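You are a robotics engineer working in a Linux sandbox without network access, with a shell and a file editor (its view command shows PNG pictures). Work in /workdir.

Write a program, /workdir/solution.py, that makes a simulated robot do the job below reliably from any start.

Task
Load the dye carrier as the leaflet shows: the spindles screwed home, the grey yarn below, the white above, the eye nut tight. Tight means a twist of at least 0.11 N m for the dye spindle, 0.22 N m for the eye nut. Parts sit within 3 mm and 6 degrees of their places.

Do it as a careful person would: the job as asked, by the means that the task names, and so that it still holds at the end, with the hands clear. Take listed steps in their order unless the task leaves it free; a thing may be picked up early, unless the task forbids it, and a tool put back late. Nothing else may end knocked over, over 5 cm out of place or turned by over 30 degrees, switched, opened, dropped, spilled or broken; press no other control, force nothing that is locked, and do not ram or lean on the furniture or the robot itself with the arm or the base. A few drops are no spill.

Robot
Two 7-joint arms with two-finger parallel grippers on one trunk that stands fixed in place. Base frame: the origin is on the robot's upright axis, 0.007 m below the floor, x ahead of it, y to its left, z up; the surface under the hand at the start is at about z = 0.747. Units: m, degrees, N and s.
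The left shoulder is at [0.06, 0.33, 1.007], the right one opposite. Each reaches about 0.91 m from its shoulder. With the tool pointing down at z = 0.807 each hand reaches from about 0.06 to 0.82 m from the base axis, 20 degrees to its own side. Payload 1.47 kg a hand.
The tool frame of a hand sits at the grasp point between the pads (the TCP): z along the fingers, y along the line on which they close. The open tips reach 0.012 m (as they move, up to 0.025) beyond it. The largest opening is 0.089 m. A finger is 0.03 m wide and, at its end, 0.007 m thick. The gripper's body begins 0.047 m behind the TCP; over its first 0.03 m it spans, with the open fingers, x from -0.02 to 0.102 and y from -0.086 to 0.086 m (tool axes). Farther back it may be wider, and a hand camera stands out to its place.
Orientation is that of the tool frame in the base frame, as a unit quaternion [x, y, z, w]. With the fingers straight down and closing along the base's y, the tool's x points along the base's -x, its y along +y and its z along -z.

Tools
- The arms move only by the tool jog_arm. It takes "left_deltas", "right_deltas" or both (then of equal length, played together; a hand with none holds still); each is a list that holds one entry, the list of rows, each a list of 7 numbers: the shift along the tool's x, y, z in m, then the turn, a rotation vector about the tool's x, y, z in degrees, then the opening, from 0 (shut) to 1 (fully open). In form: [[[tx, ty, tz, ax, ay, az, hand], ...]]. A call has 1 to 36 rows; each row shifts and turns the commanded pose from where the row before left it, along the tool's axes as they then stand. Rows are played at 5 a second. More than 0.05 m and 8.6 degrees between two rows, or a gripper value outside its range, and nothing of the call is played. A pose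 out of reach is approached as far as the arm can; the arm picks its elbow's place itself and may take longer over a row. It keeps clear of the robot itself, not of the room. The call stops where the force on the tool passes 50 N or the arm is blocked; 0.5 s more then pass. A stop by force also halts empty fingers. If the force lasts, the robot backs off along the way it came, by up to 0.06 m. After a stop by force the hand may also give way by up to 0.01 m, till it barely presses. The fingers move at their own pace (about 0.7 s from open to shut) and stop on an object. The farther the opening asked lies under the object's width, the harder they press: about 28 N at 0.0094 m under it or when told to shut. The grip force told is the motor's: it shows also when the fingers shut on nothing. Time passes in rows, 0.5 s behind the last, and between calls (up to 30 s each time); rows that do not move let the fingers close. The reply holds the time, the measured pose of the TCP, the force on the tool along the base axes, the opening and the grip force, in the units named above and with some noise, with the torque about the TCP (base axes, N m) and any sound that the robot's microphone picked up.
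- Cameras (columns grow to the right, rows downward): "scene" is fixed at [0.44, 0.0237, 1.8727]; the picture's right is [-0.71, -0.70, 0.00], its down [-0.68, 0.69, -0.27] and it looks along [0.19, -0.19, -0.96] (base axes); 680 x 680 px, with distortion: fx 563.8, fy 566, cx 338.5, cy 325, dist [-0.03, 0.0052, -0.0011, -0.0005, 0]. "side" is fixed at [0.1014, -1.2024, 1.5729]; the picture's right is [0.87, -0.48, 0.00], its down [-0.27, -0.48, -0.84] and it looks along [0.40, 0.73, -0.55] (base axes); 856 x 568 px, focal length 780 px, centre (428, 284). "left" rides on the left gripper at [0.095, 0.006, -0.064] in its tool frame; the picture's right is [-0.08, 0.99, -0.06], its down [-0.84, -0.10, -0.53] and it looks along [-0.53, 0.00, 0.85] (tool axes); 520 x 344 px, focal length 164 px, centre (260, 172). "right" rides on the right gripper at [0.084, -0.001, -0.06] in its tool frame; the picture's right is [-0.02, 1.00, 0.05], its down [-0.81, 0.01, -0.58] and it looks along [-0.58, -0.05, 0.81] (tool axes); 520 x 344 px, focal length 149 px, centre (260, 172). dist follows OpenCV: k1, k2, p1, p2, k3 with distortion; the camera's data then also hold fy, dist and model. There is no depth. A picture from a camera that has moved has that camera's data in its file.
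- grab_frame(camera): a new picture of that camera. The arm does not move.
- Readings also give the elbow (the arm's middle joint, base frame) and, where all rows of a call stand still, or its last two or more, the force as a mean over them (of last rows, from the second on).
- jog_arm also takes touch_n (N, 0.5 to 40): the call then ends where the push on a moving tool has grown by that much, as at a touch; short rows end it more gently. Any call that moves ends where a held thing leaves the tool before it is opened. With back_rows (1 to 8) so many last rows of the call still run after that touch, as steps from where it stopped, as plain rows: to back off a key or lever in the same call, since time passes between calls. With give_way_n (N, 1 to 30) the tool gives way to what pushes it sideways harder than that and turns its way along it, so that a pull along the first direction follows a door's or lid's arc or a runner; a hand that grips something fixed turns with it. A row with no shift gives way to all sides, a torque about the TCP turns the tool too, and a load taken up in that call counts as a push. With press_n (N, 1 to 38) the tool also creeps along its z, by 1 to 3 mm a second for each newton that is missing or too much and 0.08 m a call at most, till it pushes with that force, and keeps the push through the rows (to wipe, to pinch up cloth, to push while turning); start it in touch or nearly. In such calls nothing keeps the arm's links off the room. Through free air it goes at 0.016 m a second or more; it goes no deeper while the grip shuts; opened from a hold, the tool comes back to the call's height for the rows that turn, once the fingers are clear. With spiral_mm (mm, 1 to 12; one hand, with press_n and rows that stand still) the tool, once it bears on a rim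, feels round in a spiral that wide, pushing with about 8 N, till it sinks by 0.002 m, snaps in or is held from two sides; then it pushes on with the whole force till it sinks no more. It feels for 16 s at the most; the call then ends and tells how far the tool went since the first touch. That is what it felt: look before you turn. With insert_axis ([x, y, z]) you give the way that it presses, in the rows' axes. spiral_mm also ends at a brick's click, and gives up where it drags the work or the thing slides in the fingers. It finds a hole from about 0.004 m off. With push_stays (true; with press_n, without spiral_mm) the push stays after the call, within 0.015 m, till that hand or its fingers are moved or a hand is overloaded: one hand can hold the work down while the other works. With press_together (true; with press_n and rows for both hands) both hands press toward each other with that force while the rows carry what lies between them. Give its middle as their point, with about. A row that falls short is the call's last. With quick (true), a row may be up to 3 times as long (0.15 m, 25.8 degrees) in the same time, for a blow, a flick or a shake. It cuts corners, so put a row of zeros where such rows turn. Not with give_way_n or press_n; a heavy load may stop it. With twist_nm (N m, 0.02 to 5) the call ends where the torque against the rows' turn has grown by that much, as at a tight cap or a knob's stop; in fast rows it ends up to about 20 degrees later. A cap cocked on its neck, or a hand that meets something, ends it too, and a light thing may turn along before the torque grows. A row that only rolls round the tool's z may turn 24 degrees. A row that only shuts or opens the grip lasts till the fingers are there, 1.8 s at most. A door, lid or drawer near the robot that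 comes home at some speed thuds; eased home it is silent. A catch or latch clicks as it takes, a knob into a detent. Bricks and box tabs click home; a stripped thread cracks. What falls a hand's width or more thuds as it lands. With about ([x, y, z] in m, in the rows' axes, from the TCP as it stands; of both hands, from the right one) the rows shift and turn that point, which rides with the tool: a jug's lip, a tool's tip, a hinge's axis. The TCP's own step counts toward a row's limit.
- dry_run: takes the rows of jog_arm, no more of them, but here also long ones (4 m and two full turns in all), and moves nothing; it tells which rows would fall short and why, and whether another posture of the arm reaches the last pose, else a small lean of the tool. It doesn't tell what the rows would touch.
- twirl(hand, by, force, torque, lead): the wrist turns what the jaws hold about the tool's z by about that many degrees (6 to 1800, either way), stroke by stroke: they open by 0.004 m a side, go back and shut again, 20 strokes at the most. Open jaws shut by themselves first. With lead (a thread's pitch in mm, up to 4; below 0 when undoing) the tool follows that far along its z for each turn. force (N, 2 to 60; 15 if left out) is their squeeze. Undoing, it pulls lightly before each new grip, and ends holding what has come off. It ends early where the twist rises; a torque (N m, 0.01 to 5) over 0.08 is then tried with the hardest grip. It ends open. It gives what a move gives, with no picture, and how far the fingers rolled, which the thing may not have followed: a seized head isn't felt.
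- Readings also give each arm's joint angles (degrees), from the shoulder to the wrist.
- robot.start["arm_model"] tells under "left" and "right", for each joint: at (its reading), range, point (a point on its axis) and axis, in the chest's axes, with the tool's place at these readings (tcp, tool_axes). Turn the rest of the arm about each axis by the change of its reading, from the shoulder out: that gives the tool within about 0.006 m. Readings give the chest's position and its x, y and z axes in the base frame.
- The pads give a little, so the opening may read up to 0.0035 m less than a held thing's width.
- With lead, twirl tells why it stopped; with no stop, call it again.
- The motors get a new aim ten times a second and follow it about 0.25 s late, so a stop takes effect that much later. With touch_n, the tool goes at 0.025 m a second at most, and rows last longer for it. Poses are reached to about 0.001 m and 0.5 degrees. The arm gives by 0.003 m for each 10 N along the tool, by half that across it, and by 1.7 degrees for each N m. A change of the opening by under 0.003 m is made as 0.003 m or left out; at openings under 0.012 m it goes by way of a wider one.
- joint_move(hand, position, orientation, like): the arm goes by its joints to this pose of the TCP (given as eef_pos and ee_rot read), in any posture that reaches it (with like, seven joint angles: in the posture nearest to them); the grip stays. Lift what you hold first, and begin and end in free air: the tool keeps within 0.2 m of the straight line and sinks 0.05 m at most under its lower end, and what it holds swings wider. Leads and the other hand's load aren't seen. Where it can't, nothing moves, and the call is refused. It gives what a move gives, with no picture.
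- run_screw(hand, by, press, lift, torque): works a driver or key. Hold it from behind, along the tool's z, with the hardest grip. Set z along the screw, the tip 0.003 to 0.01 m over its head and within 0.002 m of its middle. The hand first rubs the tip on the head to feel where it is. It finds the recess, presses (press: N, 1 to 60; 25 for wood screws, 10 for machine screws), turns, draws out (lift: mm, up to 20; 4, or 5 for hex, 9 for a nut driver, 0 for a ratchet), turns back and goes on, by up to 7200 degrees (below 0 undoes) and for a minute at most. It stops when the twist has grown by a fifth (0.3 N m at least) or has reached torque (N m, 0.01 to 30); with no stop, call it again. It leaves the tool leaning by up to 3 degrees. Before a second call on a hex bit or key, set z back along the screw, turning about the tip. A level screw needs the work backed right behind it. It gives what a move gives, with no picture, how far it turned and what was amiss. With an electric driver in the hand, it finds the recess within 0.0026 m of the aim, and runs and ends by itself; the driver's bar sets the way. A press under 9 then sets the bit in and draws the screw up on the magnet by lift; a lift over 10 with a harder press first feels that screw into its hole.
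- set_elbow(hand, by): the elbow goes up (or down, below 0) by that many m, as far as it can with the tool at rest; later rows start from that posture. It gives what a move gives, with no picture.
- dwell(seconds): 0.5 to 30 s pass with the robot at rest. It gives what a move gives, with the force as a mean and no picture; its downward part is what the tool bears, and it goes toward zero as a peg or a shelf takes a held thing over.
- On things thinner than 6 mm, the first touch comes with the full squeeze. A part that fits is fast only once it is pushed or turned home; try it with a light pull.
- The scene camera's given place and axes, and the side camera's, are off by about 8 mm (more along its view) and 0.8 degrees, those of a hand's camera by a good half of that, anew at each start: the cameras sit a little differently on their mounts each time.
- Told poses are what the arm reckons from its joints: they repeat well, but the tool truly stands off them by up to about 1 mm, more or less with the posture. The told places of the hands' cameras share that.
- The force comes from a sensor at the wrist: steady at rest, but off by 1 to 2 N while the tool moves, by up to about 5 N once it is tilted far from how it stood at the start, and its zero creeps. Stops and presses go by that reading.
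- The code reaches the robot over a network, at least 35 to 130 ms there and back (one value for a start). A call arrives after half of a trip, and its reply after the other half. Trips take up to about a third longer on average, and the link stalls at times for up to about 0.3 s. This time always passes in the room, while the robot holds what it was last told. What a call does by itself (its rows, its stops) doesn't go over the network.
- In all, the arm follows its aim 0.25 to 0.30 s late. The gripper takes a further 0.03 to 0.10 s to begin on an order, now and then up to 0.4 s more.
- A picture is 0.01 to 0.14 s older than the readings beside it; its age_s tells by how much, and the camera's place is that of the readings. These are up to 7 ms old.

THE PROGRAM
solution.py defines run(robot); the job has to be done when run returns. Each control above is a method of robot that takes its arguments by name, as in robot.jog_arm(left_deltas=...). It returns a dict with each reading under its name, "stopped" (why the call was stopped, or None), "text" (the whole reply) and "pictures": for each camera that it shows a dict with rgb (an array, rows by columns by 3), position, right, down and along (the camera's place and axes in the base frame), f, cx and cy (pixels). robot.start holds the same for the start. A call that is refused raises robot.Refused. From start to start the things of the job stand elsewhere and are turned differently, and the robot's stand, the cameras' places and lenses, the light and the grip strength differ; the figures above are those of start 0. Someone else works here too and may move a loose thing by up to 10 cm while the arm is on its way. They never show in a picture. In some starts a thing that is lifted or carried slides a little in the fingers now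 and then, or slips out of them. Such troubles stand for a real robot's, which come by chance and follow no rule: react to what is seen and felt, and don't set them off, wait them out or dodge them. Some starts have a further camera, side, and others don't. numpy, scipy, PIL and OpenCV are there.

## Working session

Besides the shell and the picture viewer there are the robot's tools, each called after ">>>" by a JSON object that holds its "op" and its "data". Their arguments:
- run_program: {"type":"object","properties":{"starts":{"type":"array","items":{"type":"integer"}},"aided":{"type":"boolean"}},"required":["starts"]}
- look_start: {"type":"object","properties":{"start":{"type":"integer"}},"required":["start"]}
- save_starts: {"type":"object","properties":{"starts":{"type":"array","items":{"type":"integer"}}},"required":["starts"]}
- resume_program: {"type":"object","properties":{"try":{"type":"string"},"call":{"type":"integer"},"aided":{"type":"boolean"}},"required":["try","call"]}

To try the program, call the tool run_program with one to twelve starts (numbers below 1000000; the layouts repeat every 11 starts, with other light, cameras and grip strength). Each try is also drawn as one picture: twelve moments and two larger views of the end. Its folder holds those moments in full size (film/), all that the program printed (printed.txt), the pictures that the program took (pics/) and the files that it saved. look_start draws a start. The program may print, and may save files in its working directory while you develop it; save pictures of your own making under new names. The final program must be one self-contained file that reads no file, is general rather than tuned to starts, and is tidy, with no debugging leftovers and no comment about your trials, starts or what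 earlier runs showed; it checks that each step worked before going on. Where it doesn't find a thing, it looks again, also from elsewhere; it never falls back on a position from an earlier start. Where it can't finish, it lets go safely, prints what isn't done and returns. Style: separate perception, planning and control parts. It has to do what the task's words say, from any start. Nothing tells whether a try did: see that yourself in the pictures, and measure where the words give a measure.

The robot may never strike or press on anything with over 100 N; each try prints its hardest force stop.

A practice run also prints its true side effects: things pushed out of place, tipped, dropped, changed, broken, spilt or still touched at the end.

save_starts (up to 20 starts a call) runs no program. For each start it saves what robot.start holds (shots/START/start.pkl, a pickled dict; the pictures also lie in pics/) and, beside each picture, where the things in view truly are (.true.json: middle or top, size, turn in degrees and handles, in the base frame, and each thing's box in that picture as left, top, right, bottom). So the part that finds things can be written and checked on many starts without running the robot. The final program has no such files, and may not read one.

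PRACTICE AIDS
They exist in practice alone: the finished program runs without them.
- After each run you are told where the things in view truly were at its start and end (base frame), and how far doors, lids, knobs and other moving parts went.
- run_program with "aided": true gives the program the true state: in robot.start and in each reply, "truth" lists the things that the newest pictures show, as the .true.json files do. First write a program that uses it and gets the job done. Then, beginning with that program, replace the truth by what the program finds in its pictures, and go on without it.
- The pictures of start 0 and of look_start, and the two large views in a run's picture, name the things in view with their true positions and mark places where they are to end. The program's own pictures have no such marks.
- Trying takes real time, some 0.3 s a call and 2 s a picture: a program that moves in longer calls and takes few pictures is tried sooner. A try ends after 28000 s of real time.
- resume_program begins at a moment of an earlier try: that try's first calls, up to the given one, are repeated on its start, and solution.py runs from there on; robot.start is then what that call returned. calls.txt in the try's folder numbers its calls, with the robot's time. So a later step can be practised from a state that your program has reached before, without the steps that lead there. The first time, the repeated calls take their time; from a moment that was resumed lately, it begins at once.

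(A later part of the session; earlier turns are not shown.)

View /workdir/runs/002_start4/pics/000_side.png

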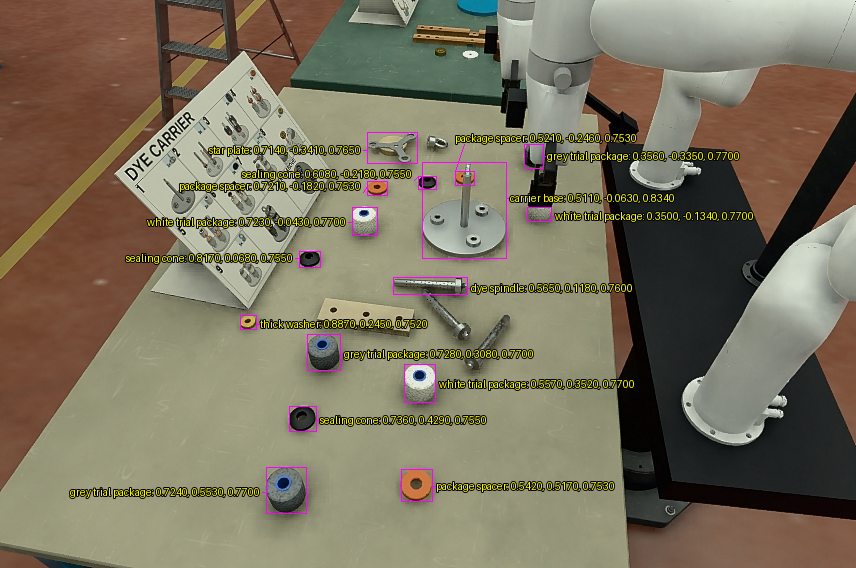

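```bash
mkdir -p /workdir/dev && cd /workdir && cat > dev/kin0.py <<'EOF'
import numpy as np, pickle, time
from scipy.spatial.transform import Rotation as Rot

def unit(v):
    v=np.asarray(v,float); return v/np.linalg.norm(v)
def rot(axis,deg): return Rot.from_rotvec(unit(axis)*np.radians(deg)).as_matrix()
def down(yaw):
    """tool down, tool x (camera side) heading yaw"""
    x=np.array([np.cos(np.radians(yaw)),np.sin(np.radians(yaw)),0]); z=np.array([0,0,-1.])
    return np.column_stack([x,np.cross(z,x),z])
class B:
    def __init__(s,robot):
        s.r=robot; s.last=robot.start; s.open={h:min(1,robot.start[h+'_width']/0.0887) for h in('left','right')}; s.log=[]
    def pose(s,h): return np.array(s.last[h+'_eef_pos']),Rot.from_quat(s.last[h+'_ee_rot']).as_matrix()
    def call(s,name,**k):
        t=time.time()
        r=getattr(s.r,name)(**k)
        if 'left_eef_pos' in r: s.last=r
        r['wall']=time.time()-t
        return r
    def rows(s,h,p,R,step=0.03,astep=7,o=None,p0=None,R0=None):
        if p0 is None: p0,R0=s.pose(h)
        if o is not None: s.open[h]=o
        rv=Rot.from_matrix(R0.T@R).as_rotvec()
        n=int(max(1,np.ceil(np.linalg.norm(p-p0)/step),np.ceil(np.degrees(np.linalg.norm(rv))/astep)))
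        out=[];Rc=R0
        for i in range(n):
            out.append([*(Rc.T@(p-p0)/n),*np.degrees(rv/n),s.open[h]]); Rc=Rc@Rot.from_rotvec(rv/n).as_matrix()
        return [[float(x) for x in r] for r in out]
    def go(s,h,p,R=None,step=0.03,astep=7,o=None,**k):
        if R is None: R=s.pose(h)[1]
        rows=s.rows(h,np.asarray(p,float),R,step,astep,o)
        for i in range(0,len(rows),36):
            r=s.call('jog_arm',**{h+'_deltas':[rows[i:i+36]]},**k)
            if r['stopped']: break
        pp,RR=s.pose(h)
        print('go',h,np.round(p,4),'err',np.round((pp-p)*1000,1),'ang %.2f'%np.degrees(Rot.from_matrix(RR.T@R).magnitude()),'F',r[h+'_wrist_force'],'w',r[h+'_width'],'q',r[h+'_joint angles'],'t',r['time'],'wall %.1f'%r['wall'],r['stopped'])
        return r
    def grip(s,h,o,n=1):
        s.open[h]=o
        r=s.call('jog_arm',**{h+'_deltas':[[[0,0,0,0,0,0,o]]*n]})
        print('grip',h,o,'w',r[h+'_width'],'gf',r[h+'_grip_force'],'F',r[h+'_wrist_force'],'T',r[h+'_wrist_torque'],r[h+'_eef_pos'],r['stopped'])
        return r
    def jm(s,h,p,R,like=None):
        k={} if like is None else {'like':list(like)}
        try:
            r=s.call('joint_move',hand=h,position=[float(x) for x in p],orientation=[float(x) for x in Rot.from_matrix(R).as_quat()],**k)
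            print('jm',h,r[h+'_eef_pos'],r[h+'_joint angles'],'t',r['time'],'wall %.1f'%r['wall'],r['stopped'])
            return r
        except s.r.Refused as e: print('jm refused',e)
    def pic(s,c,tag=''):
        r=s.call('grab_frame',camera=c)
        s.log.append(dict(tag=tag,cam=c,pic=r['pictures'][c],truth=r.get('truth'),state={k:v for k,v in s.last.items() if k not in('pictures','text','truth')}))
        print('pic',len(s.log)-1,c,tag,'wall %.1f'%r['wall'])
        return r
    def save(s): pickle.dump(s.log,open('log.pkl','wb'))
EOF
cat > dev/e1.py <<'EOF'
def run(robot):
    import os
    print(os.getcwd(), os.listdir('.'))
    b=B(robot)
    try:
        b.jm('right',[0.25,-0.6,1.05],down(-55),like=[-55,-20,0,110,0,80,0])
        r=b.jm('left',[0.25,0.6,1.05],down(55),like=[-55,-20,0,110,0,80,0])
        print(r['text'])
        r=b.pic('scene'); print(r['text'], r.keys())
        r=b.go('left',[0.5,0.2,0.95],down(0)); print(r['text'], r['pictures'].keys())
        b.pic('left','over')
        b.go('left',[0.52,0.12,0.80],down(0)); b.pic('left','spindle')
        b.go('left',[0.565,0.18,0.80],down(-90)); b.pic('left','spindle');b.pic('side')
        b.go('left',[0.565,0.18,0.86],down(-90))
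        b.go('left',[0.50,0.35,0.86],down(0))
        b.go('left',[0.48,0.35,0.80],down(0)); b.pic('left','white')
        b.go('left',[0.48,0.517,0.78],down(0)); b.pic('left','spacer');b.pic('side')
        b.grip('left',0.5); b.pic('side'); b.pic('left')
        b.grip('left',0.0); b.pic('side'); b.pic('left')
        b.go('left',[0.48,0.517,0.86],down(0),o=1)
        b.go('left',[0.67,0.43,0.86],down(0))
        b.go('left',[0.67,0.43,0.78],down(0)); b.pic('left','cone')
        b.go('left',[0.67,0.43,0.86],down(0))
        b.go('left',[0.64,0.22,0.86],down(0)); b.pic('left','rack')
        b.go('left',[0.5,0.2,1.0],down(0))
        # gripper portrait
        b.go('right',[0.45,-0.3,1.0],down(0))
        b.go('right',[0.60,-0.38,0.86],down(0)); b.pic('right','star')
        b.go('right',[0.65,-0.34,0.81],down(0)); b.pic('right','star')
        b.go('right',[0.56,-0.37,0.81],down(0)); b.pic('right','nut')
        b.go('right',[0.56,-0.37,0.785],down(0)); b.pic('right','nut')
        b.go('right',[0.56,-0.37,0.97],down(0))
        b.go('right',[0.45,-0.063,0.97],down(0)); b.pic('right','base')
        b.go('right',[0.45,-0.063,0.92],down(0)); b.pic('right','base')
        b.go('right',[0.45,-0.063,0.97],down(0))
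        b.go('right',[0.56,-0.063,0.97],down(0)); 
        b.go('right',[0.56,-0.063,0.92],down(0)); b.pic('right','base');b.pic('side')
        b.go('right',[0.5,-0.2,1.05],down(0))
        r=b.call('dry_run',right_deltas=[[[0.1,0,0,0,0,0,1]]*5]); print(r)
        print([ (t['name'],t['centre']) for t in b.log[2]['truth']])
    finally:
        b.save()
EOF
cat dev/kin0.py dev/e1.py > solution.py
```

```text
(no output)
```

>>> {"op": "run_program", "data": {"starts": [4], "aided": true}}

```text
start 4: the program ran to its end; ended at 61 s after 52 calls; force stops 0; side effects: none; picture: runs/003_start4/film.png
truly, at the start (base frame, m): carrier base middle [0.511, -0.063, 0.834], turned -97.0 degrees; grey trial package middle [0.724, 0.553, 0.77], turned -179.0 degrees; white trial package middle [0.35, -0.134, 0.77], turned -162.0 degrees; package spacer middle [0.521, -0.246, 0.753], turned 72.0 degrees; sealing cone middle [0.736, 0.429, 0.755], turned 51.0 degrees; grey trial package middle [0.356, -0.335, 0.77], turned 34.0 degrees; white trial package middle [0.557, 0.352, 0.77], turned -71.0 degrees; package spacer middle [0.542, 0.517, 0.753], turned 59.0 degrees; sealing cone middle [0.608, -0.218, 0.755], turned 108.0 degrees; grey trial package middle [0.728, 0.308, 0.77], turned 70.0 degrees; white trial package middle [0.723, -0.043, 0.77], turned 58.0 degrees; package spacer middle [0.721, -0.182, 0.753], turned -165.0 degrees; sealing cone middle [0.817, 0.068, 0.755], turned 18.0 degrees; star plate middle [0.714, -0.341, 0.765], turned -91.0 degrees; thick washer middle [0.887, 0.245, 0.752], turned 103.0 degrees; dye spindle middle [0.565, 0.118, 0.76], turned -77.0 degrees
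truly, at the end (base frame, m): carrier base middle [0.511, -0.063, 0.834], turned -97.0 degrees; grey trial package middle [0.724, 0.553, 0.77], turned -179.0 degrees; white trial package middle [0.35, -0.134, 0.77], turned -162.0 degrees; package spacer middle [0.521, -0.246, 0.753], turned 72.0 degrees; sealing cone middle [0.736, 0.429, 0.755], turned 51.0 degrees; grey trial package middle [0.356, -0.335, 0.77], turned 34.0 degrees; white trial package middle [0.557, 0.352, 0.77], turned -71.0 degrees; package spacer middle [0.542, 0.517, 0.753], turned 59.0 degrees; sealing cone middle [0.608, -0.218, 0.755], turned 108.0 degrees; grey trial package middle [0.728, 0.308, 0.77], turned 70.0 degrees; white trial package middle [0.723, -0.043, 0.77], turned 58.0 degrees; package spacer middle [0.721, -0.182, 0.753], turned -165.0 degrees; sealing cone middle [0.817, 0.068, 0.755], turned 18.0 degrees; star plate middle [0.714, -0.341, 0.765], turned -91.0 degrees; thick washer middle [0.887, 0.245, 0.752], turned 103.0 degrees; dye spindle middle [0.565, 0.118, 0.76], turned -77.0 degrees
 'sealing cone', 'centre': [0.736, 0.429, 0.755], 'size': [0.042, 0.042, 0.012], 'yaw': 51.0, 'tilt': 0, 'foot_top_z': [0.749, 0.761]}, {'name': 'grey trial package', 'centre': [0.356, -0.335, 0.77], 'size': [0.051, 0.051, 0.044], 'yaw': 34.0, 'tilt': 0, 'foot_top_z': [0.749, 0.792]}, {'name': 'white trial package', 'centre': [0.557, 0.352, 0.77], 'size': [0.051, 0.051, 0.044], 'yaw': -71.0, 'tilt': 0, 'foot_top_z': [0.749, 0.792]}, {'name': 'package spacer', 'centre': [0.542, 0.517, 0.753], 'size': [0.046, 0.046, 0.009], 'yaw': 59.0, 'tilt': 0, 'foot_top_z': [0.749, 0.757]}, {'name': 'sealing cone', 'centre': [0.608, -0.218, 0.755], 'size': [0.042, 0.042, 0.012], 'yaw': 108.0, 'tilt':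 0, 'foot_top_z': [0.749, 0.761]}, {'name': 'grey trial package', 'centre': [0.728, 0.308, 0.77], 'size': [0.051, 0.051, 0.044], 'yaw': 70.0, 'tilt': 0, 'foot_top_z': [0.749, 0.792]}, {'name': 'white trial package', 'centre': [0.723, -0.043, 0.77], 'size': [0.051, 0.051, 0.044], 'yaw': 58.0, 'tilt': 0, 'foot_top_z': [0.749, 0.792]}, {'name': 'package spacer', 'centre': [0.721, -0.182, 0.753], 'size': [0.046, 0.046, 0.009], 'yaw': -165.0, 'tilt': 0, 'foot_top_z': [0.749, 0.757]}, {'name': 'sealing cone', 'centre': [0.817, 0.068, 0.755], 'size': [0.042, 0.042, 0.012], 'yaw': 18.0, 'tilt': 0, 'foot_top_z': [0.749, 0.761]}, {'name': 'star plate', 'centre': [0.714, -0.341, 0.765], 'size': [0.132, 0.119, 0.005], 'yaw': -91.0, 'tilt': 0, 'foot_top_z': [0.763, 0.767]}, {'name': 'thick washer', 'centre': [0.887, 0.245, 0.752], 'size': [0.028, 0.028, 0.008], 'yaw': 103.0, 'tilt': 0, 'foot_top_z': [0.749, 0.756]}, {'name': 'dye spindle', 'centre': [0.565, 0.118, 0.76], 'size': [0.031, 0.031, 0.142], 'yaw': -77.0, 'tilt': 94, 'foot_top_z': [0.737, 0.784]}], 'pictures': {}, 'wall': 0.26767396926879883}
[('carrier base', [0.511, -0.063, 0.834]), ('grey trial package', [0.724, 0.553, 0.77]), ('white trial package', [0.35, -0.134, 0.77]), ('package spacer', [0.521, -0.246, 0.753]), ('sealing cone', [0.736, 0.429, 0.755]), ('grey trial package', [0.356, -0.335, 0.77]), ('white trial package', [0.557, 0.352, 0.77]), ('package spacer', [0.542, 0.517, 0.753]), ('sealing cone', [0.608, -0.218, 0.755]), ('grey trial package', [0.728, 0.308, 0.77]), ('white trial package', [0.723, -0.043, 0.77]), ('package spacer', [0.721, -0.182, 0.753]), ('sealing cone', [0.817, 0.068, 0.755]), ('star plate', [0.714, -0.341, 0.765]), ('thick washer', [0.887, 0.245, 0.752]), ('dye spindle', [0.565, 0.118, 0.76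])]
```

```bash
cd /workdir; ls runs/003_start4 runs/003_start4/pics | head -60 | tr '\n' ' '; cut -c1-420 runs/003_start4/printed.txt | grep -v '^pic' | head -150; head -5 runs/003_start4/calls.txt | cut -c1-200
```

```text
runs/003_start4: calls.txt film film.png log.pkl pics printed.txt solution.py  runs/003_start4/pics: 000_left.json 000_left.png 000_right.json 000_right.png 000_scene.json 000_scene.png 000_side.json 000_side.png 004_scene.json 004_scene.png 006_left.json 006_left.png 009_left.json 009_left.png 011_left.json 011_left.png 012_side.json 012_side.png 017_left.json 017_left.png 019_left.json 019_left.png 020_side.json 020_side.png 022_side.json 022_side.png 023_left.json 023_left.png 026_side.json 026_side.png 027_left.json 027_left.png 031_left.json 031_left.png 035_left.json 035_left.png 041_right.json 041_right.png 043_right.json 043_right.png 045_right.json 045_right.png 047_right.json 047_right.png 051_right.json 051_right.png 053_right.json 053_right.png 058_right.json 058_right.png /workdir/runs/003_start4 ['.link', 'solution.py', 'printed.txt', 'pics']
jm right [0.2499, -0.5998, 1.0501] [-53.9, -29.3, -0.8, 130.7, -0.4, 78.5, 0.6] t 3.7 wall 1.9 None
jm left [0.2497, 0.6004, 1.05] [-54.1, -29.3, -0.6, 130.7, -0.4, 78.4, 0.8] t 7.6 wall 2.0 None
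time: 7.6
left_eef_pos: [0.2497, 0.6004, 1.05]
left_ee_rot: [0.886, 0.464, 0.001, -0.002]
left_wrist_force: [0.1, 0.2, 0.1]
left_wrist_torque: [-0.03, 0.01, 0.0]
left_width: 0.0888
left_grip_force: 0.1
left_joint angles: [-54.1, -29.3, -0.6, 130.7, -0.4, 78.4, 0.8]
left_elbow: [0.0021, 0.2509, 1.288]
right_eef_pos: [0.2498, -0.5999, 1.05]
right_ee_rot: [0.887, -0.461, 0.002, 0.001]
right_wrist_force: [-0.3, 0.0, -0.5]
right_wrist_torque: [0.0, -0.03, -0.01]
right_width: 0.0888
right_grip_force: 0.0
right_joint angles: [-53.8, -29.3, -0.8, 130.7, -0.4, 78.4, 0.5]
right_elbow: [0.002, -0.251, 1.288]
chest position: [0.0002, 0.0002, 1.0069]
chest axes: [[1.0, 0.0, 0.0], [0.0, 1.0, -0.0001], [0.0, 0.0001, 1.0]]
taken dict_keys(['stopped', 'text', 'taken', 'truth', 'pictures', 'wall'])
go left [0.5  0.2  0.95] err [-1.3 -2.2  1.5] ang 0.40 F [0.0, 0.3, 0.6] w 0.0888 q [-23.9, -1.5, 40.2, 120.8, 1.4, 60.4, 15.5] t 11.8 wall 1.9 None
time: 11.8
left_eef_pos: [0.4987, 0.1978, 0.9515]
left_ee_rot: [1.0, -0.002, -0.002, 0.002]
left_wrist_force: [0.0, 0.3, 0.6]
left_wrist_torque: [-0.05, 0.0, 0.0]
left_width: 0.0888
left_grip_force: 0.1
left_joint angles: [-23.9, -1.5, 40.2, 120.8, 1.4, 60.4, 15.5]
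left_elbow: [0.1041, 0.312, 1.301]
right_eef_pos: [0.2498, -0.5999, 1.05]
right_ee_rot: [0.887, -0.461, 0.002, 0.001]
right_wrist_force: [-0.1, -0.2, -0.2]
right_wrist_torque: [0.02, -0.01, -0.01]
right_width: 0.0888
right_grip_force: 0.0
right_joint angles: [-53.8, -29.4, -0.8, 130.7, -0.4, 78.4, 0.5]
right_elbow: [0.002, -0.251, 1.288]
left joints allow a turn about the tool's z of: [190.0, -160.0]
chest position: [0.0002, 0.0001, 1.0069]
chest axes: [[1.0, 0.0, 0.0], [0.0, 1.0, 0.0], [0.0, 0.0, 1.0]] dict_keys([])
go left [0.52 0.12 0.8 ] err [-0.5  0.1 -0.2] ang 0.34 F [0.3, 0.3, 0.0] w 0.0888 q [-11.3, 25.9, 37.4, 119.0, -23.4, 42.5, 40.8] t 13.7 wall 0.9 None
go left [0.565 0.18  0.8  ] err [0.2 0.6 0. ] ang 0.50 F [0.2, 0.1, 0.1] w 0.0888 q [-30.2, 35.9, 51.1, 113.3, -37.3, 48.4, -48.4] t 17.1 wall 1.5 None
go left [0.565 0.18  0.86 ] err [ 0.2 -0.2 -0.1] ang 0.41 F [0.4, 0.4, 0.0] w 0.0888 q [-34.6, 30.7, 57.6, 110.9, -31.1, 55.8, -51.9] t 18.6 wall 0.6 None
go left [0.5  0.35 0.86] err [1.7 0.7 1.2] ang 0.32 F [0.3, 0.1, 0.1] w 0.0888 q [-48.5, 4.9, 46.2, 131.7, -5.3, 45.0, 1.2] t 21.9 wall 1.5 None
go left [0.48 0.35 0.8 ] err [-0.7 -0.5 -1. ] ang 0.34 F [-0.2, 0.2, 0.2] w 0.0888 q [-49.3, 11.3, 45.9, 138.7, -14.8, 34.4, 8.1] t 23.1 wall 0.9 None
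go left [0.48  0.517 0.78 ] err [-0.7 -0.1 -0.3] ang 0.41 F [0.4, 0.0, 0.1] w 0.0888 q [-60.9, 20.6, 36.2, 130.2, -20.5, 34.7, -9.5] t 25.1 wall 0.9 None
grip left 0.5 w 0.0444 gf 0.0 F [0.2, 0.2, 0.0] T [-0.04, 0.02, 0.0] [0.4789, 0.5168, 0.7795] None
grip left 0.0 w 0.0 gf 20.5 F [0.2, 0.1, -0.1] T [-0.02, 0.03, 0.0] [0.479, 0.5168, 0.7795] None
go left [0.48  0.517 0.86 ] err [ 0.8 -0.2  0.1] ang 0.34 F [0.0, 0.4, -0.1] w 0.0888 q [-64.5, 9.0, 41.3, 127.6, -8.1, 46.2, -17.8] t 29.4 wall 0.6 None
go left [0.67 0.43 0.86] err [ 0.   1.3 -0.7] ang 0.20 F [0.2, 0.2, 0.5] w 0.0888 q [-35.8, 40.1, 35.6, 85.8, -25.2, 62.3, 5.3] t 31.5 wall 1.0 None
go left [0.67 0.43 0.78] err [ 0.4 -1.2  0.8] ang 0.20 F [0.2, -0.2, 0.4] w 0.0888 q [-34.8, 46.8, 33.3, 88.4, -29.9, 53.7, 8.2] t 32.7 wall 0.6 None
go left [0.67 0.43 0.86] err [-0.1  0.7 -0.3] ang 0.16 F [-0.3, 0.3, -0.3] w 0.0888 q [-36.0, 39.9, 35.7, 86.0, -25.2, 62.1, 5.3] t 34.2 wall 0.8 None
go left [0.64 0.22 0.86] err [-1.5  1.4 -0.1] ang 0.34 F [0.4, 0.3, 0.1] w 0.0888 q [-20.8, 35.0, 39.1, 95.1, -25.3, 58.9, 26.2] t 36.5 wall 1.1 None
go left [0.5 0.2 1. ] err [ 0.5 -1.1  0.4] ang 0.34 F [0.1, 0.2, 0.4] w 0.0888 q [-35.8, -5.1, 50.5, 115.0, 4.4, 68.2, 12.8] t 38.8 wall 1.1 None
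go right [ 0.45 -0.3   1.  ] err [0.8 0.7 1.1] ang 0.41 F [-0.4, 0.3, 0.6] w 0.0888 q [-26.4, -18.1, 27.6, 127.5, 8.9, 69.2, -3.0] t 42.0 wall 1.8 None
go right [ 0.6  -0.38  0.86] err [0.4 0.4 0.1] ang 0.34 F [-0.3, 0.1, 0.3] w 0.0888 q [-26.9, 22.3, 23.8, 108.4, -11.0, 51.5, 2.0] t 44.2 wall 1.0 None
go right [ 0.65 -0.34  0.81] err [ 0.  -0.5 -0.2] ang 0.36 F [-0.8, 0.1, -0.1] w 0.0888 q [-20.2, 35.7, 22.9, 97.2, -17.2, 50.6, 10.1] t 45.7 wall 0.6 None
go right [ 0.56 -0.37  0.81] err [-0.1 -0.2  0.3] ang 0.28 F [-0.2, 0.1, 0.6] w 0.0888 q [-28.5, 20.6, 24.6, 120.6, -12.7, 41.1, 4.2] t 47.2 wall 0.7 None
go right [ 0.56  -0.37   0.785] err [ 0.9  0.3 -0.2] ang 0.26 F [-0.3, 0.0, 0.3] w 0.0888 q [-27.2, 24.0, 23.1, 120.6, -14.8, 38.1, 5.7] t 48.2 wall 0.4 None
go right [ 0.56 -0.37  0.97] err [-0.5  0.  -0.4] ang 0.47 F [-0.4, 0.1, -0.1] w 0.0888 q [-29.4, 6.6, 26.1, 109.3, -3.5, 65.0, -1.6] t 50.3 wall 0.9 None
go right [ 0.45  -0.063  0.97 ] err [-0.6  0.6  1.2] ang 0.47 F [0.1, 0.1, 0.3] w 0.0888 q [-8.5, 0.4, 43.2, 116.0, -0.6, 63.4, 34.8] t 53.2 wall 1.7 None
go right [ 0.45  -0.063  0.92 ] err [-0.3  0.  -1.3] ang 0.53 F [-0.6, 0.2, -0.1] w 0.0888 q [-7.6, 5.0, 42.8, 120.7, -3.8, 55.9, 37.0] t 54.3 wall 0.5 None
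go right [ 0.45  -0.063  0.97 ] err [-0.5 -0.6  1.1] ang 0.26 F [-0.2, 0.2, 0.2] w 0.0888 q [-7.9, 0.4, 42.4, 115.9, -0.3, 63.7, 34.9] t 55.5 wall 0.5 None
go right [ 0.56  -0.063  0.97 ] err [ 0.3  0.3 -0.1] ang 0.20 F [-0.3, 0.7, 0.2] w 0.0888 q [-7.4, 24.2, 43.6, 91.9, -17.3, 70.9, 39.5] t 56.9 wall 0.9 None
go right [ 0.56  -0.063  0.92 ] err [ 0.3 -0.5  0.5] ang 0.11 F [-0.1, -0.4, -0.1] w 0.0888 q [-6.8, 26.3, 41.8, 97.2, -19.3, 63.9, 40.5] t 58.1 wall 0.6 None
go right [ 0.5  -0.2   1.05] err [-0.5  0.2 -0.1] ang 0.16 F [-0.3, -0.2, 0.0] w 0.0888 q [-24.6, -5.4, 39.2, 107.9, 3.4, 76.3, 13.8] t 60.4 wall 1.0 None
{'stopped': None, 'text': 'right hand would fall short: row 3, 4, 5 (row 3: the arm is stretched; short by 0.096 m and 0.0 degrees; no clear posture reaches the last pose from here)', 'right hand would fall short': 'row 3, 4, 5 (row 3: the arm is stretched; short by 0.096 m and 0.0 degrees; no clear posture reaches the last pose from here)', 'truth': [{'name': 'carrier base', 'centre': [0.511, -0.063, 0.834], 'size':
[('carrier base', [0.511, -0.063, 0.834]), ('grey trial package', [0.724, 0.553, 0.77]), ('white trial package', [0.35, -0.134, 0.77]), ('package spacer', [0.521, -0.246, 0.753]), ('sealing cone', [0.736, 0.429, 0.755]), ('grey trial package', [0.356, -0.335, 0.77]), ('white trial package', [0.557, 0.352, 0.77]), ('package spacer', [0.542, 0.517, 0.753]), ('sealing cone', [0.608, -0.218, 0.755]), ('grey trial package
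1 3.7 s joint_move
2 7.6 s joint_move
3 7.7 s grab_frame
4 11.8 s jog_arm
5 11.9 s grab_frame
```

```bash
cd /workdir && grep '^pic' runs/003_start4/printed.txt | tr '\n' ';'; cat > dev/view.py <<'EOF'
import cv2, numpy as np, pickle, sys
def mosaic(ims, cols, path, scale=1):
    ims=[cv2.resize(np.ascontiguousarray(i),None,fx=scale,fy=scale,interpolation=cv2.INTER_CUBIC) if scale!=1 else i for i in ims]
    h=max(i.shape[0] for i in ims); w=max(i.shape[1] for i in ims)
    rows=(len(ims)+cols-1)//cols
    out=np.zeros((rows*h,cols*w,3),np.uint8)
    for k,i in enumerate(ims):
        if i.ndim==2: i=np.dstack([i]*3)
        out[(k//cols)*h:(k//cols)*h+i.shape[0],(k%cols)*w:(k%cols)*w+i.shape[1]]=i
    cv2.imwrite(path,out[...,::-1])
EOF
python3 -c "
import sys; sys.path.insert(0,'dev')
from view import *
L=pickle.load(open('runs/003_start4/log.pkl','rb'))
mosaic([L[i]['pic']['rgb'] for i in (2,3,5,6,12,13)],2,'v/a.png',1.5)
mosaic([L[i]['pic']['rgb'] for i in (14,15,17,18,19,20)],2,'v/b.png',1.5)
"
```

```text
pic 0 scene  wall 1.3;pic 1 left over wall 0.5;pic 2 left spindle wall 0.8;pic 3 left spindle wall 0.4;pic 4 side  wall 0.6;pic 5 left white wall 0.4;pic 6 left spacer wall 0.3;pic 7 side  wall 0.6;pic 8 side  wall 0.6;pic 9 left  wall 0.3;pic 10 side  wall 0.8;pic 11 left  wall 0.3;pic 12 left cone wall 0.5;pic 13 left rack wall 0.4;pic 14 right star wall 0.7;pic 15 right star wall 0.3;pic 16 right nut wall 0.3;pic 17 right nut wall 0.3;pic 18 right base wall 0.5;pic 19 right base wall 0.3;pic 20 right base wall 0.4;pic 21 side  wall 0.6;
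```

View /workdir/v/a.png

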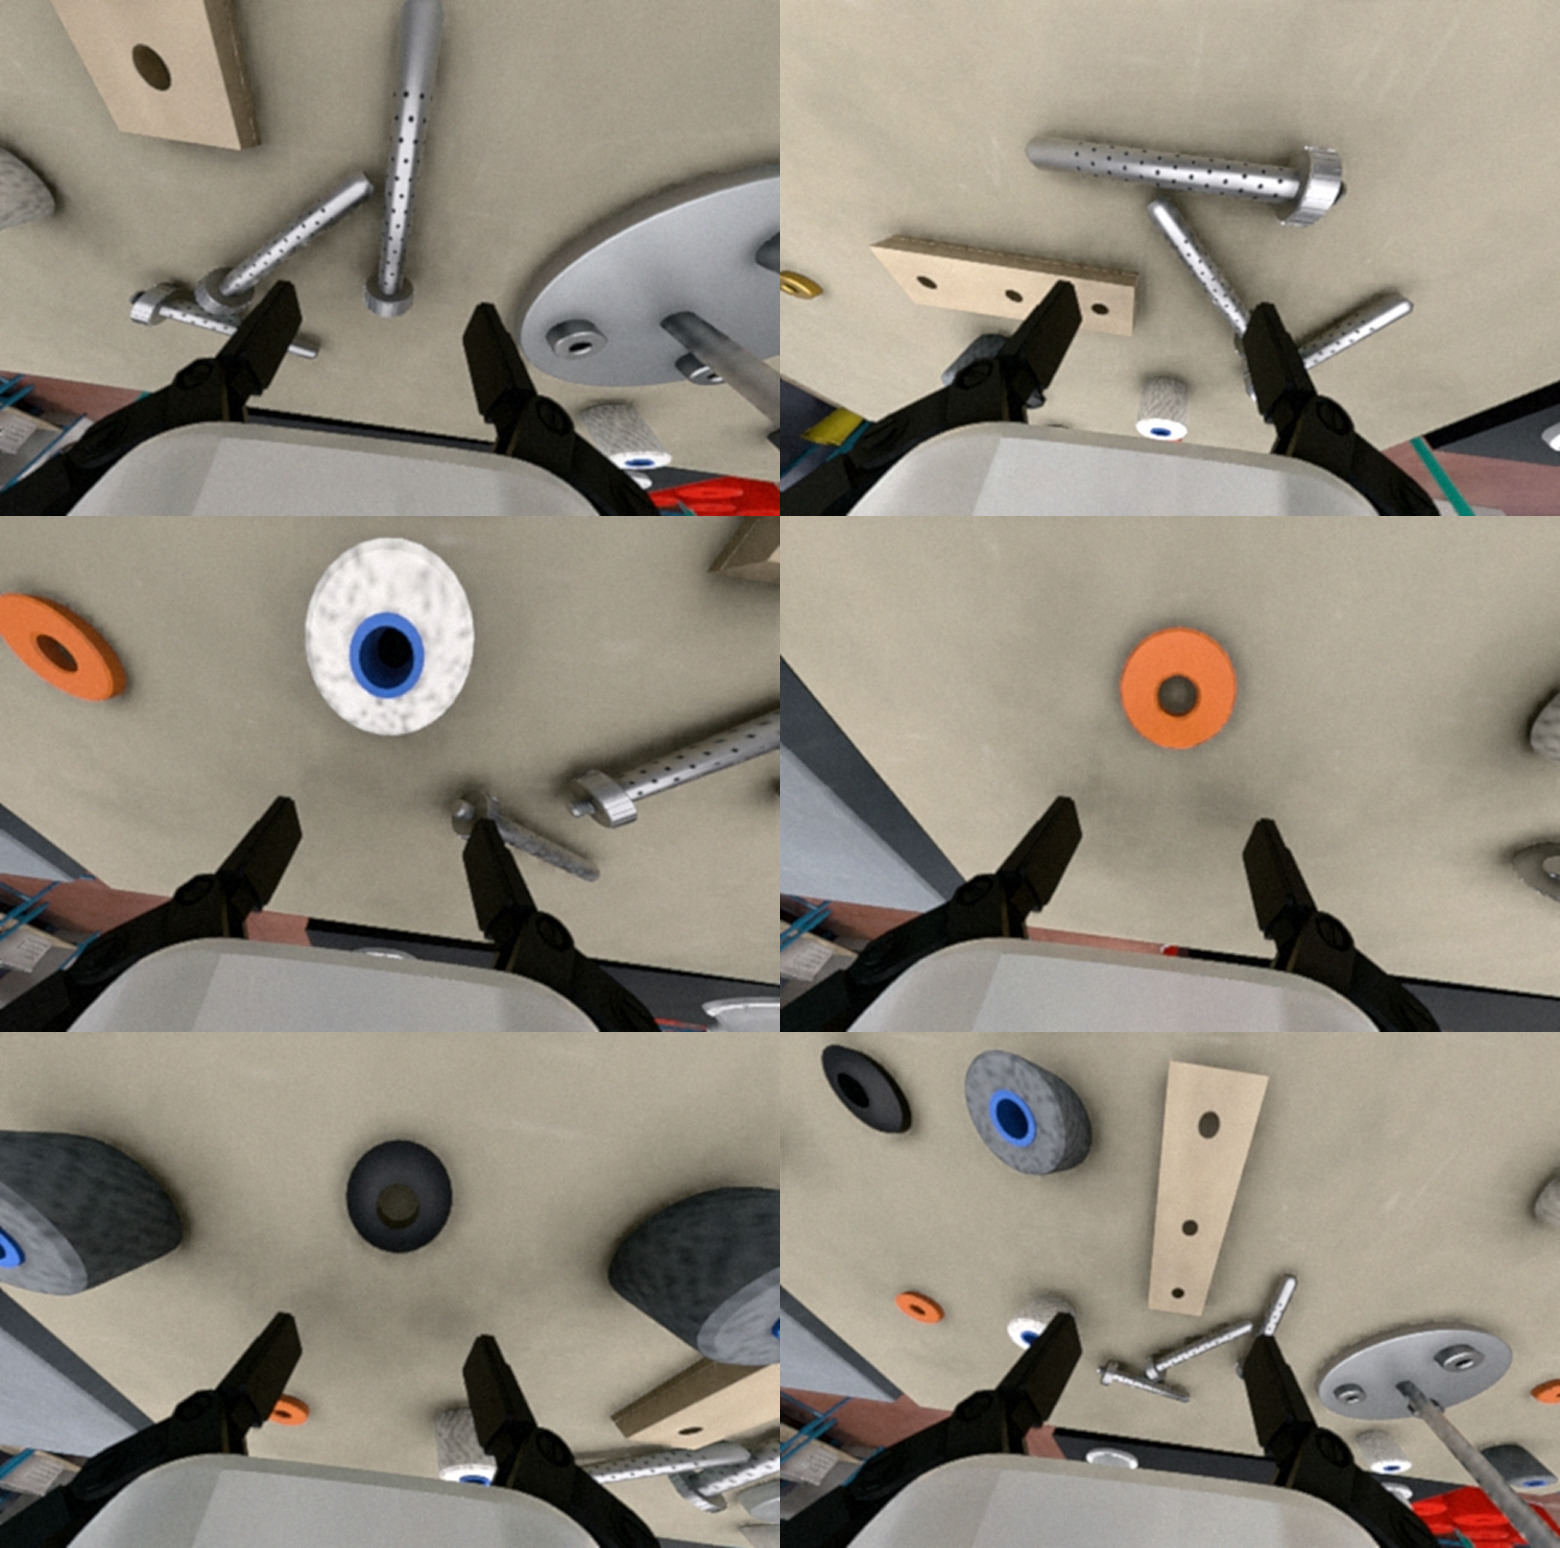

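View /workdir/v/b.png

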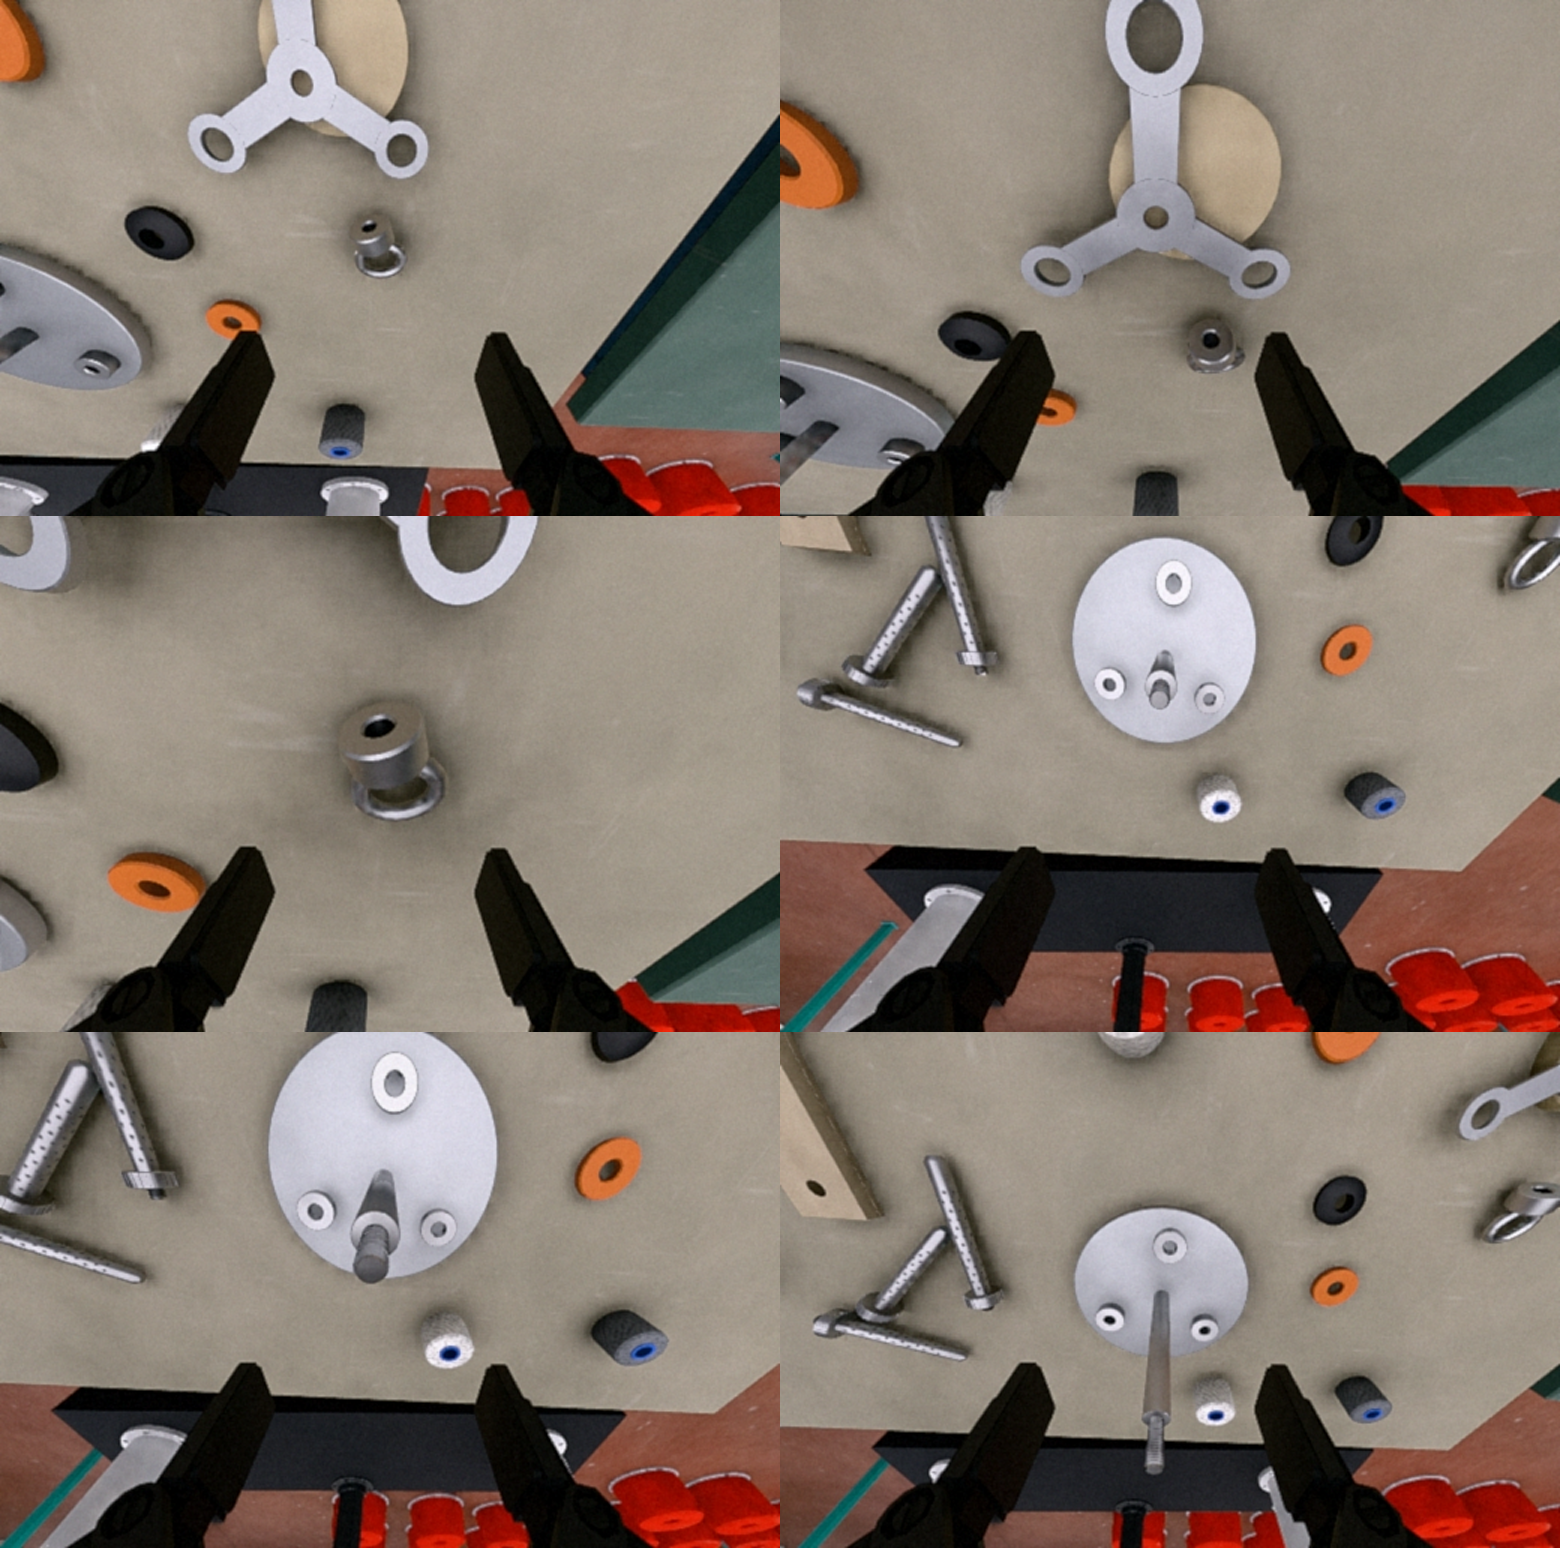

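```bash
cd /workdir && cat >> dev/view.py <<'EOF'
def proj(pic,P):
    P=np.asarray(P,float)-pic['position']
    z=P@pic['along']; x=(P@pic['right'])/z; y=(P@pic['down'])/z
    if 'dist' in pic:
        k1,k2,p1,p2,k3=pic['dist']; r2=x*x+y*y; g=1+k1*r2+k2*r2*r2+k3*r2**3
        x,y=x*g+2*p1*x*y+p2*(r2+2*x*x), y*g+p1*(r2+2*y*y)+2*p2*x*y
    return np.stack([pic['f']*x+pic['cx'],pic.get('fy',pic['f'])*y+pic['cy']],-1)
def ortho(pic,c,half,res,ex=(1,0,0),ey=(0,-1,0),grid=0.01,halfy=None):
    n=int(round(half/res)); m=int(round((halfy or half)/res)); u,v=np.meshgrid(np.arange(-n,n+1)*res,np.arange(-m,m+1)*res)
    P=np.array(c)+u[...,None]*np.array(ex)+v[...,None]*np.array(ey)
    q=(proj(pic,P)-0.5).astype(np.float32)
    im=cv2.remap(pic['rgb'],q[...,0],q[...,1],cv2.INTER_CUBIC)
    if grid:
        g=grid/res
        for i in range(-int(n/g),int(n/g)+1):
            for j in range(-int(m/g),int(m/g)+1):
                cv2.circle(im,(int(round(n+i*g)),int(round(m+j*g))),2 if i==0 and j==0 else 1,(255,0,0),-1)
    return im
EOF
python3 -c "
import sys; sys.path.insert(0,'dev')
from view import *
L=pickle.load(open('runs/003_start4/log.pkl','rb'))
P=lambda i:L[i]['pic']
print({k:v for k,v in P(3).items() if k!='rgb'})
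r=0.0002
a=[ortho(P(5),[0.557,0.352,0.792],0.035,r),ortho(P(6),[0.542,0.517,0.757],0.035,r),ortho(P(12),[0.736,0.429,0.761],0.035,r),ortho(P(17),[0.612,-0.372,0.762],0.035,r)]
mosaic(a,4,'v/a.png')
b=[ortho(P(19),[0.511,-0.063,0.765],0.1,0.000285),ortho(P(15),[0.714,-0.341,0.767],0.1,0.000285)]
mosaic(b,2,'v/b.png')
c=[ortho(P(3),[0.565,0.118,0.76],0.1,0.000285,halfy=0.04),ortho(P(20),[0.511,-0.063,0.84],0.1,0.000285,ex=(0,0,1),halfy=0.04)]
mosaic(c,2,'v/c.png')
ims=[cv2.imread('v/%s.png'%k)[:,:1400] for k in 'abc']
cv2.imwrite('v/a.png',np.vstack(ims))
s=[P(i)['rgb'][130:568,330:700] for i in (7,8,10)]
mosaic(s,3,'v/b.png',1.3)
"
```

```text
{'position': array([0.5597, 0.0924, 0.8626]), 'right': array([-0.9949, -0.0708, -0.0718]), 'down': array([-0.099 ,  0.8189,  0.5654]), 'along': array([ 0.0188,  0.5696, -0.8217]), 'f': 139.0, 'cx': 260.0, 'cy': 172.0, 'age_s': 0.023}
```

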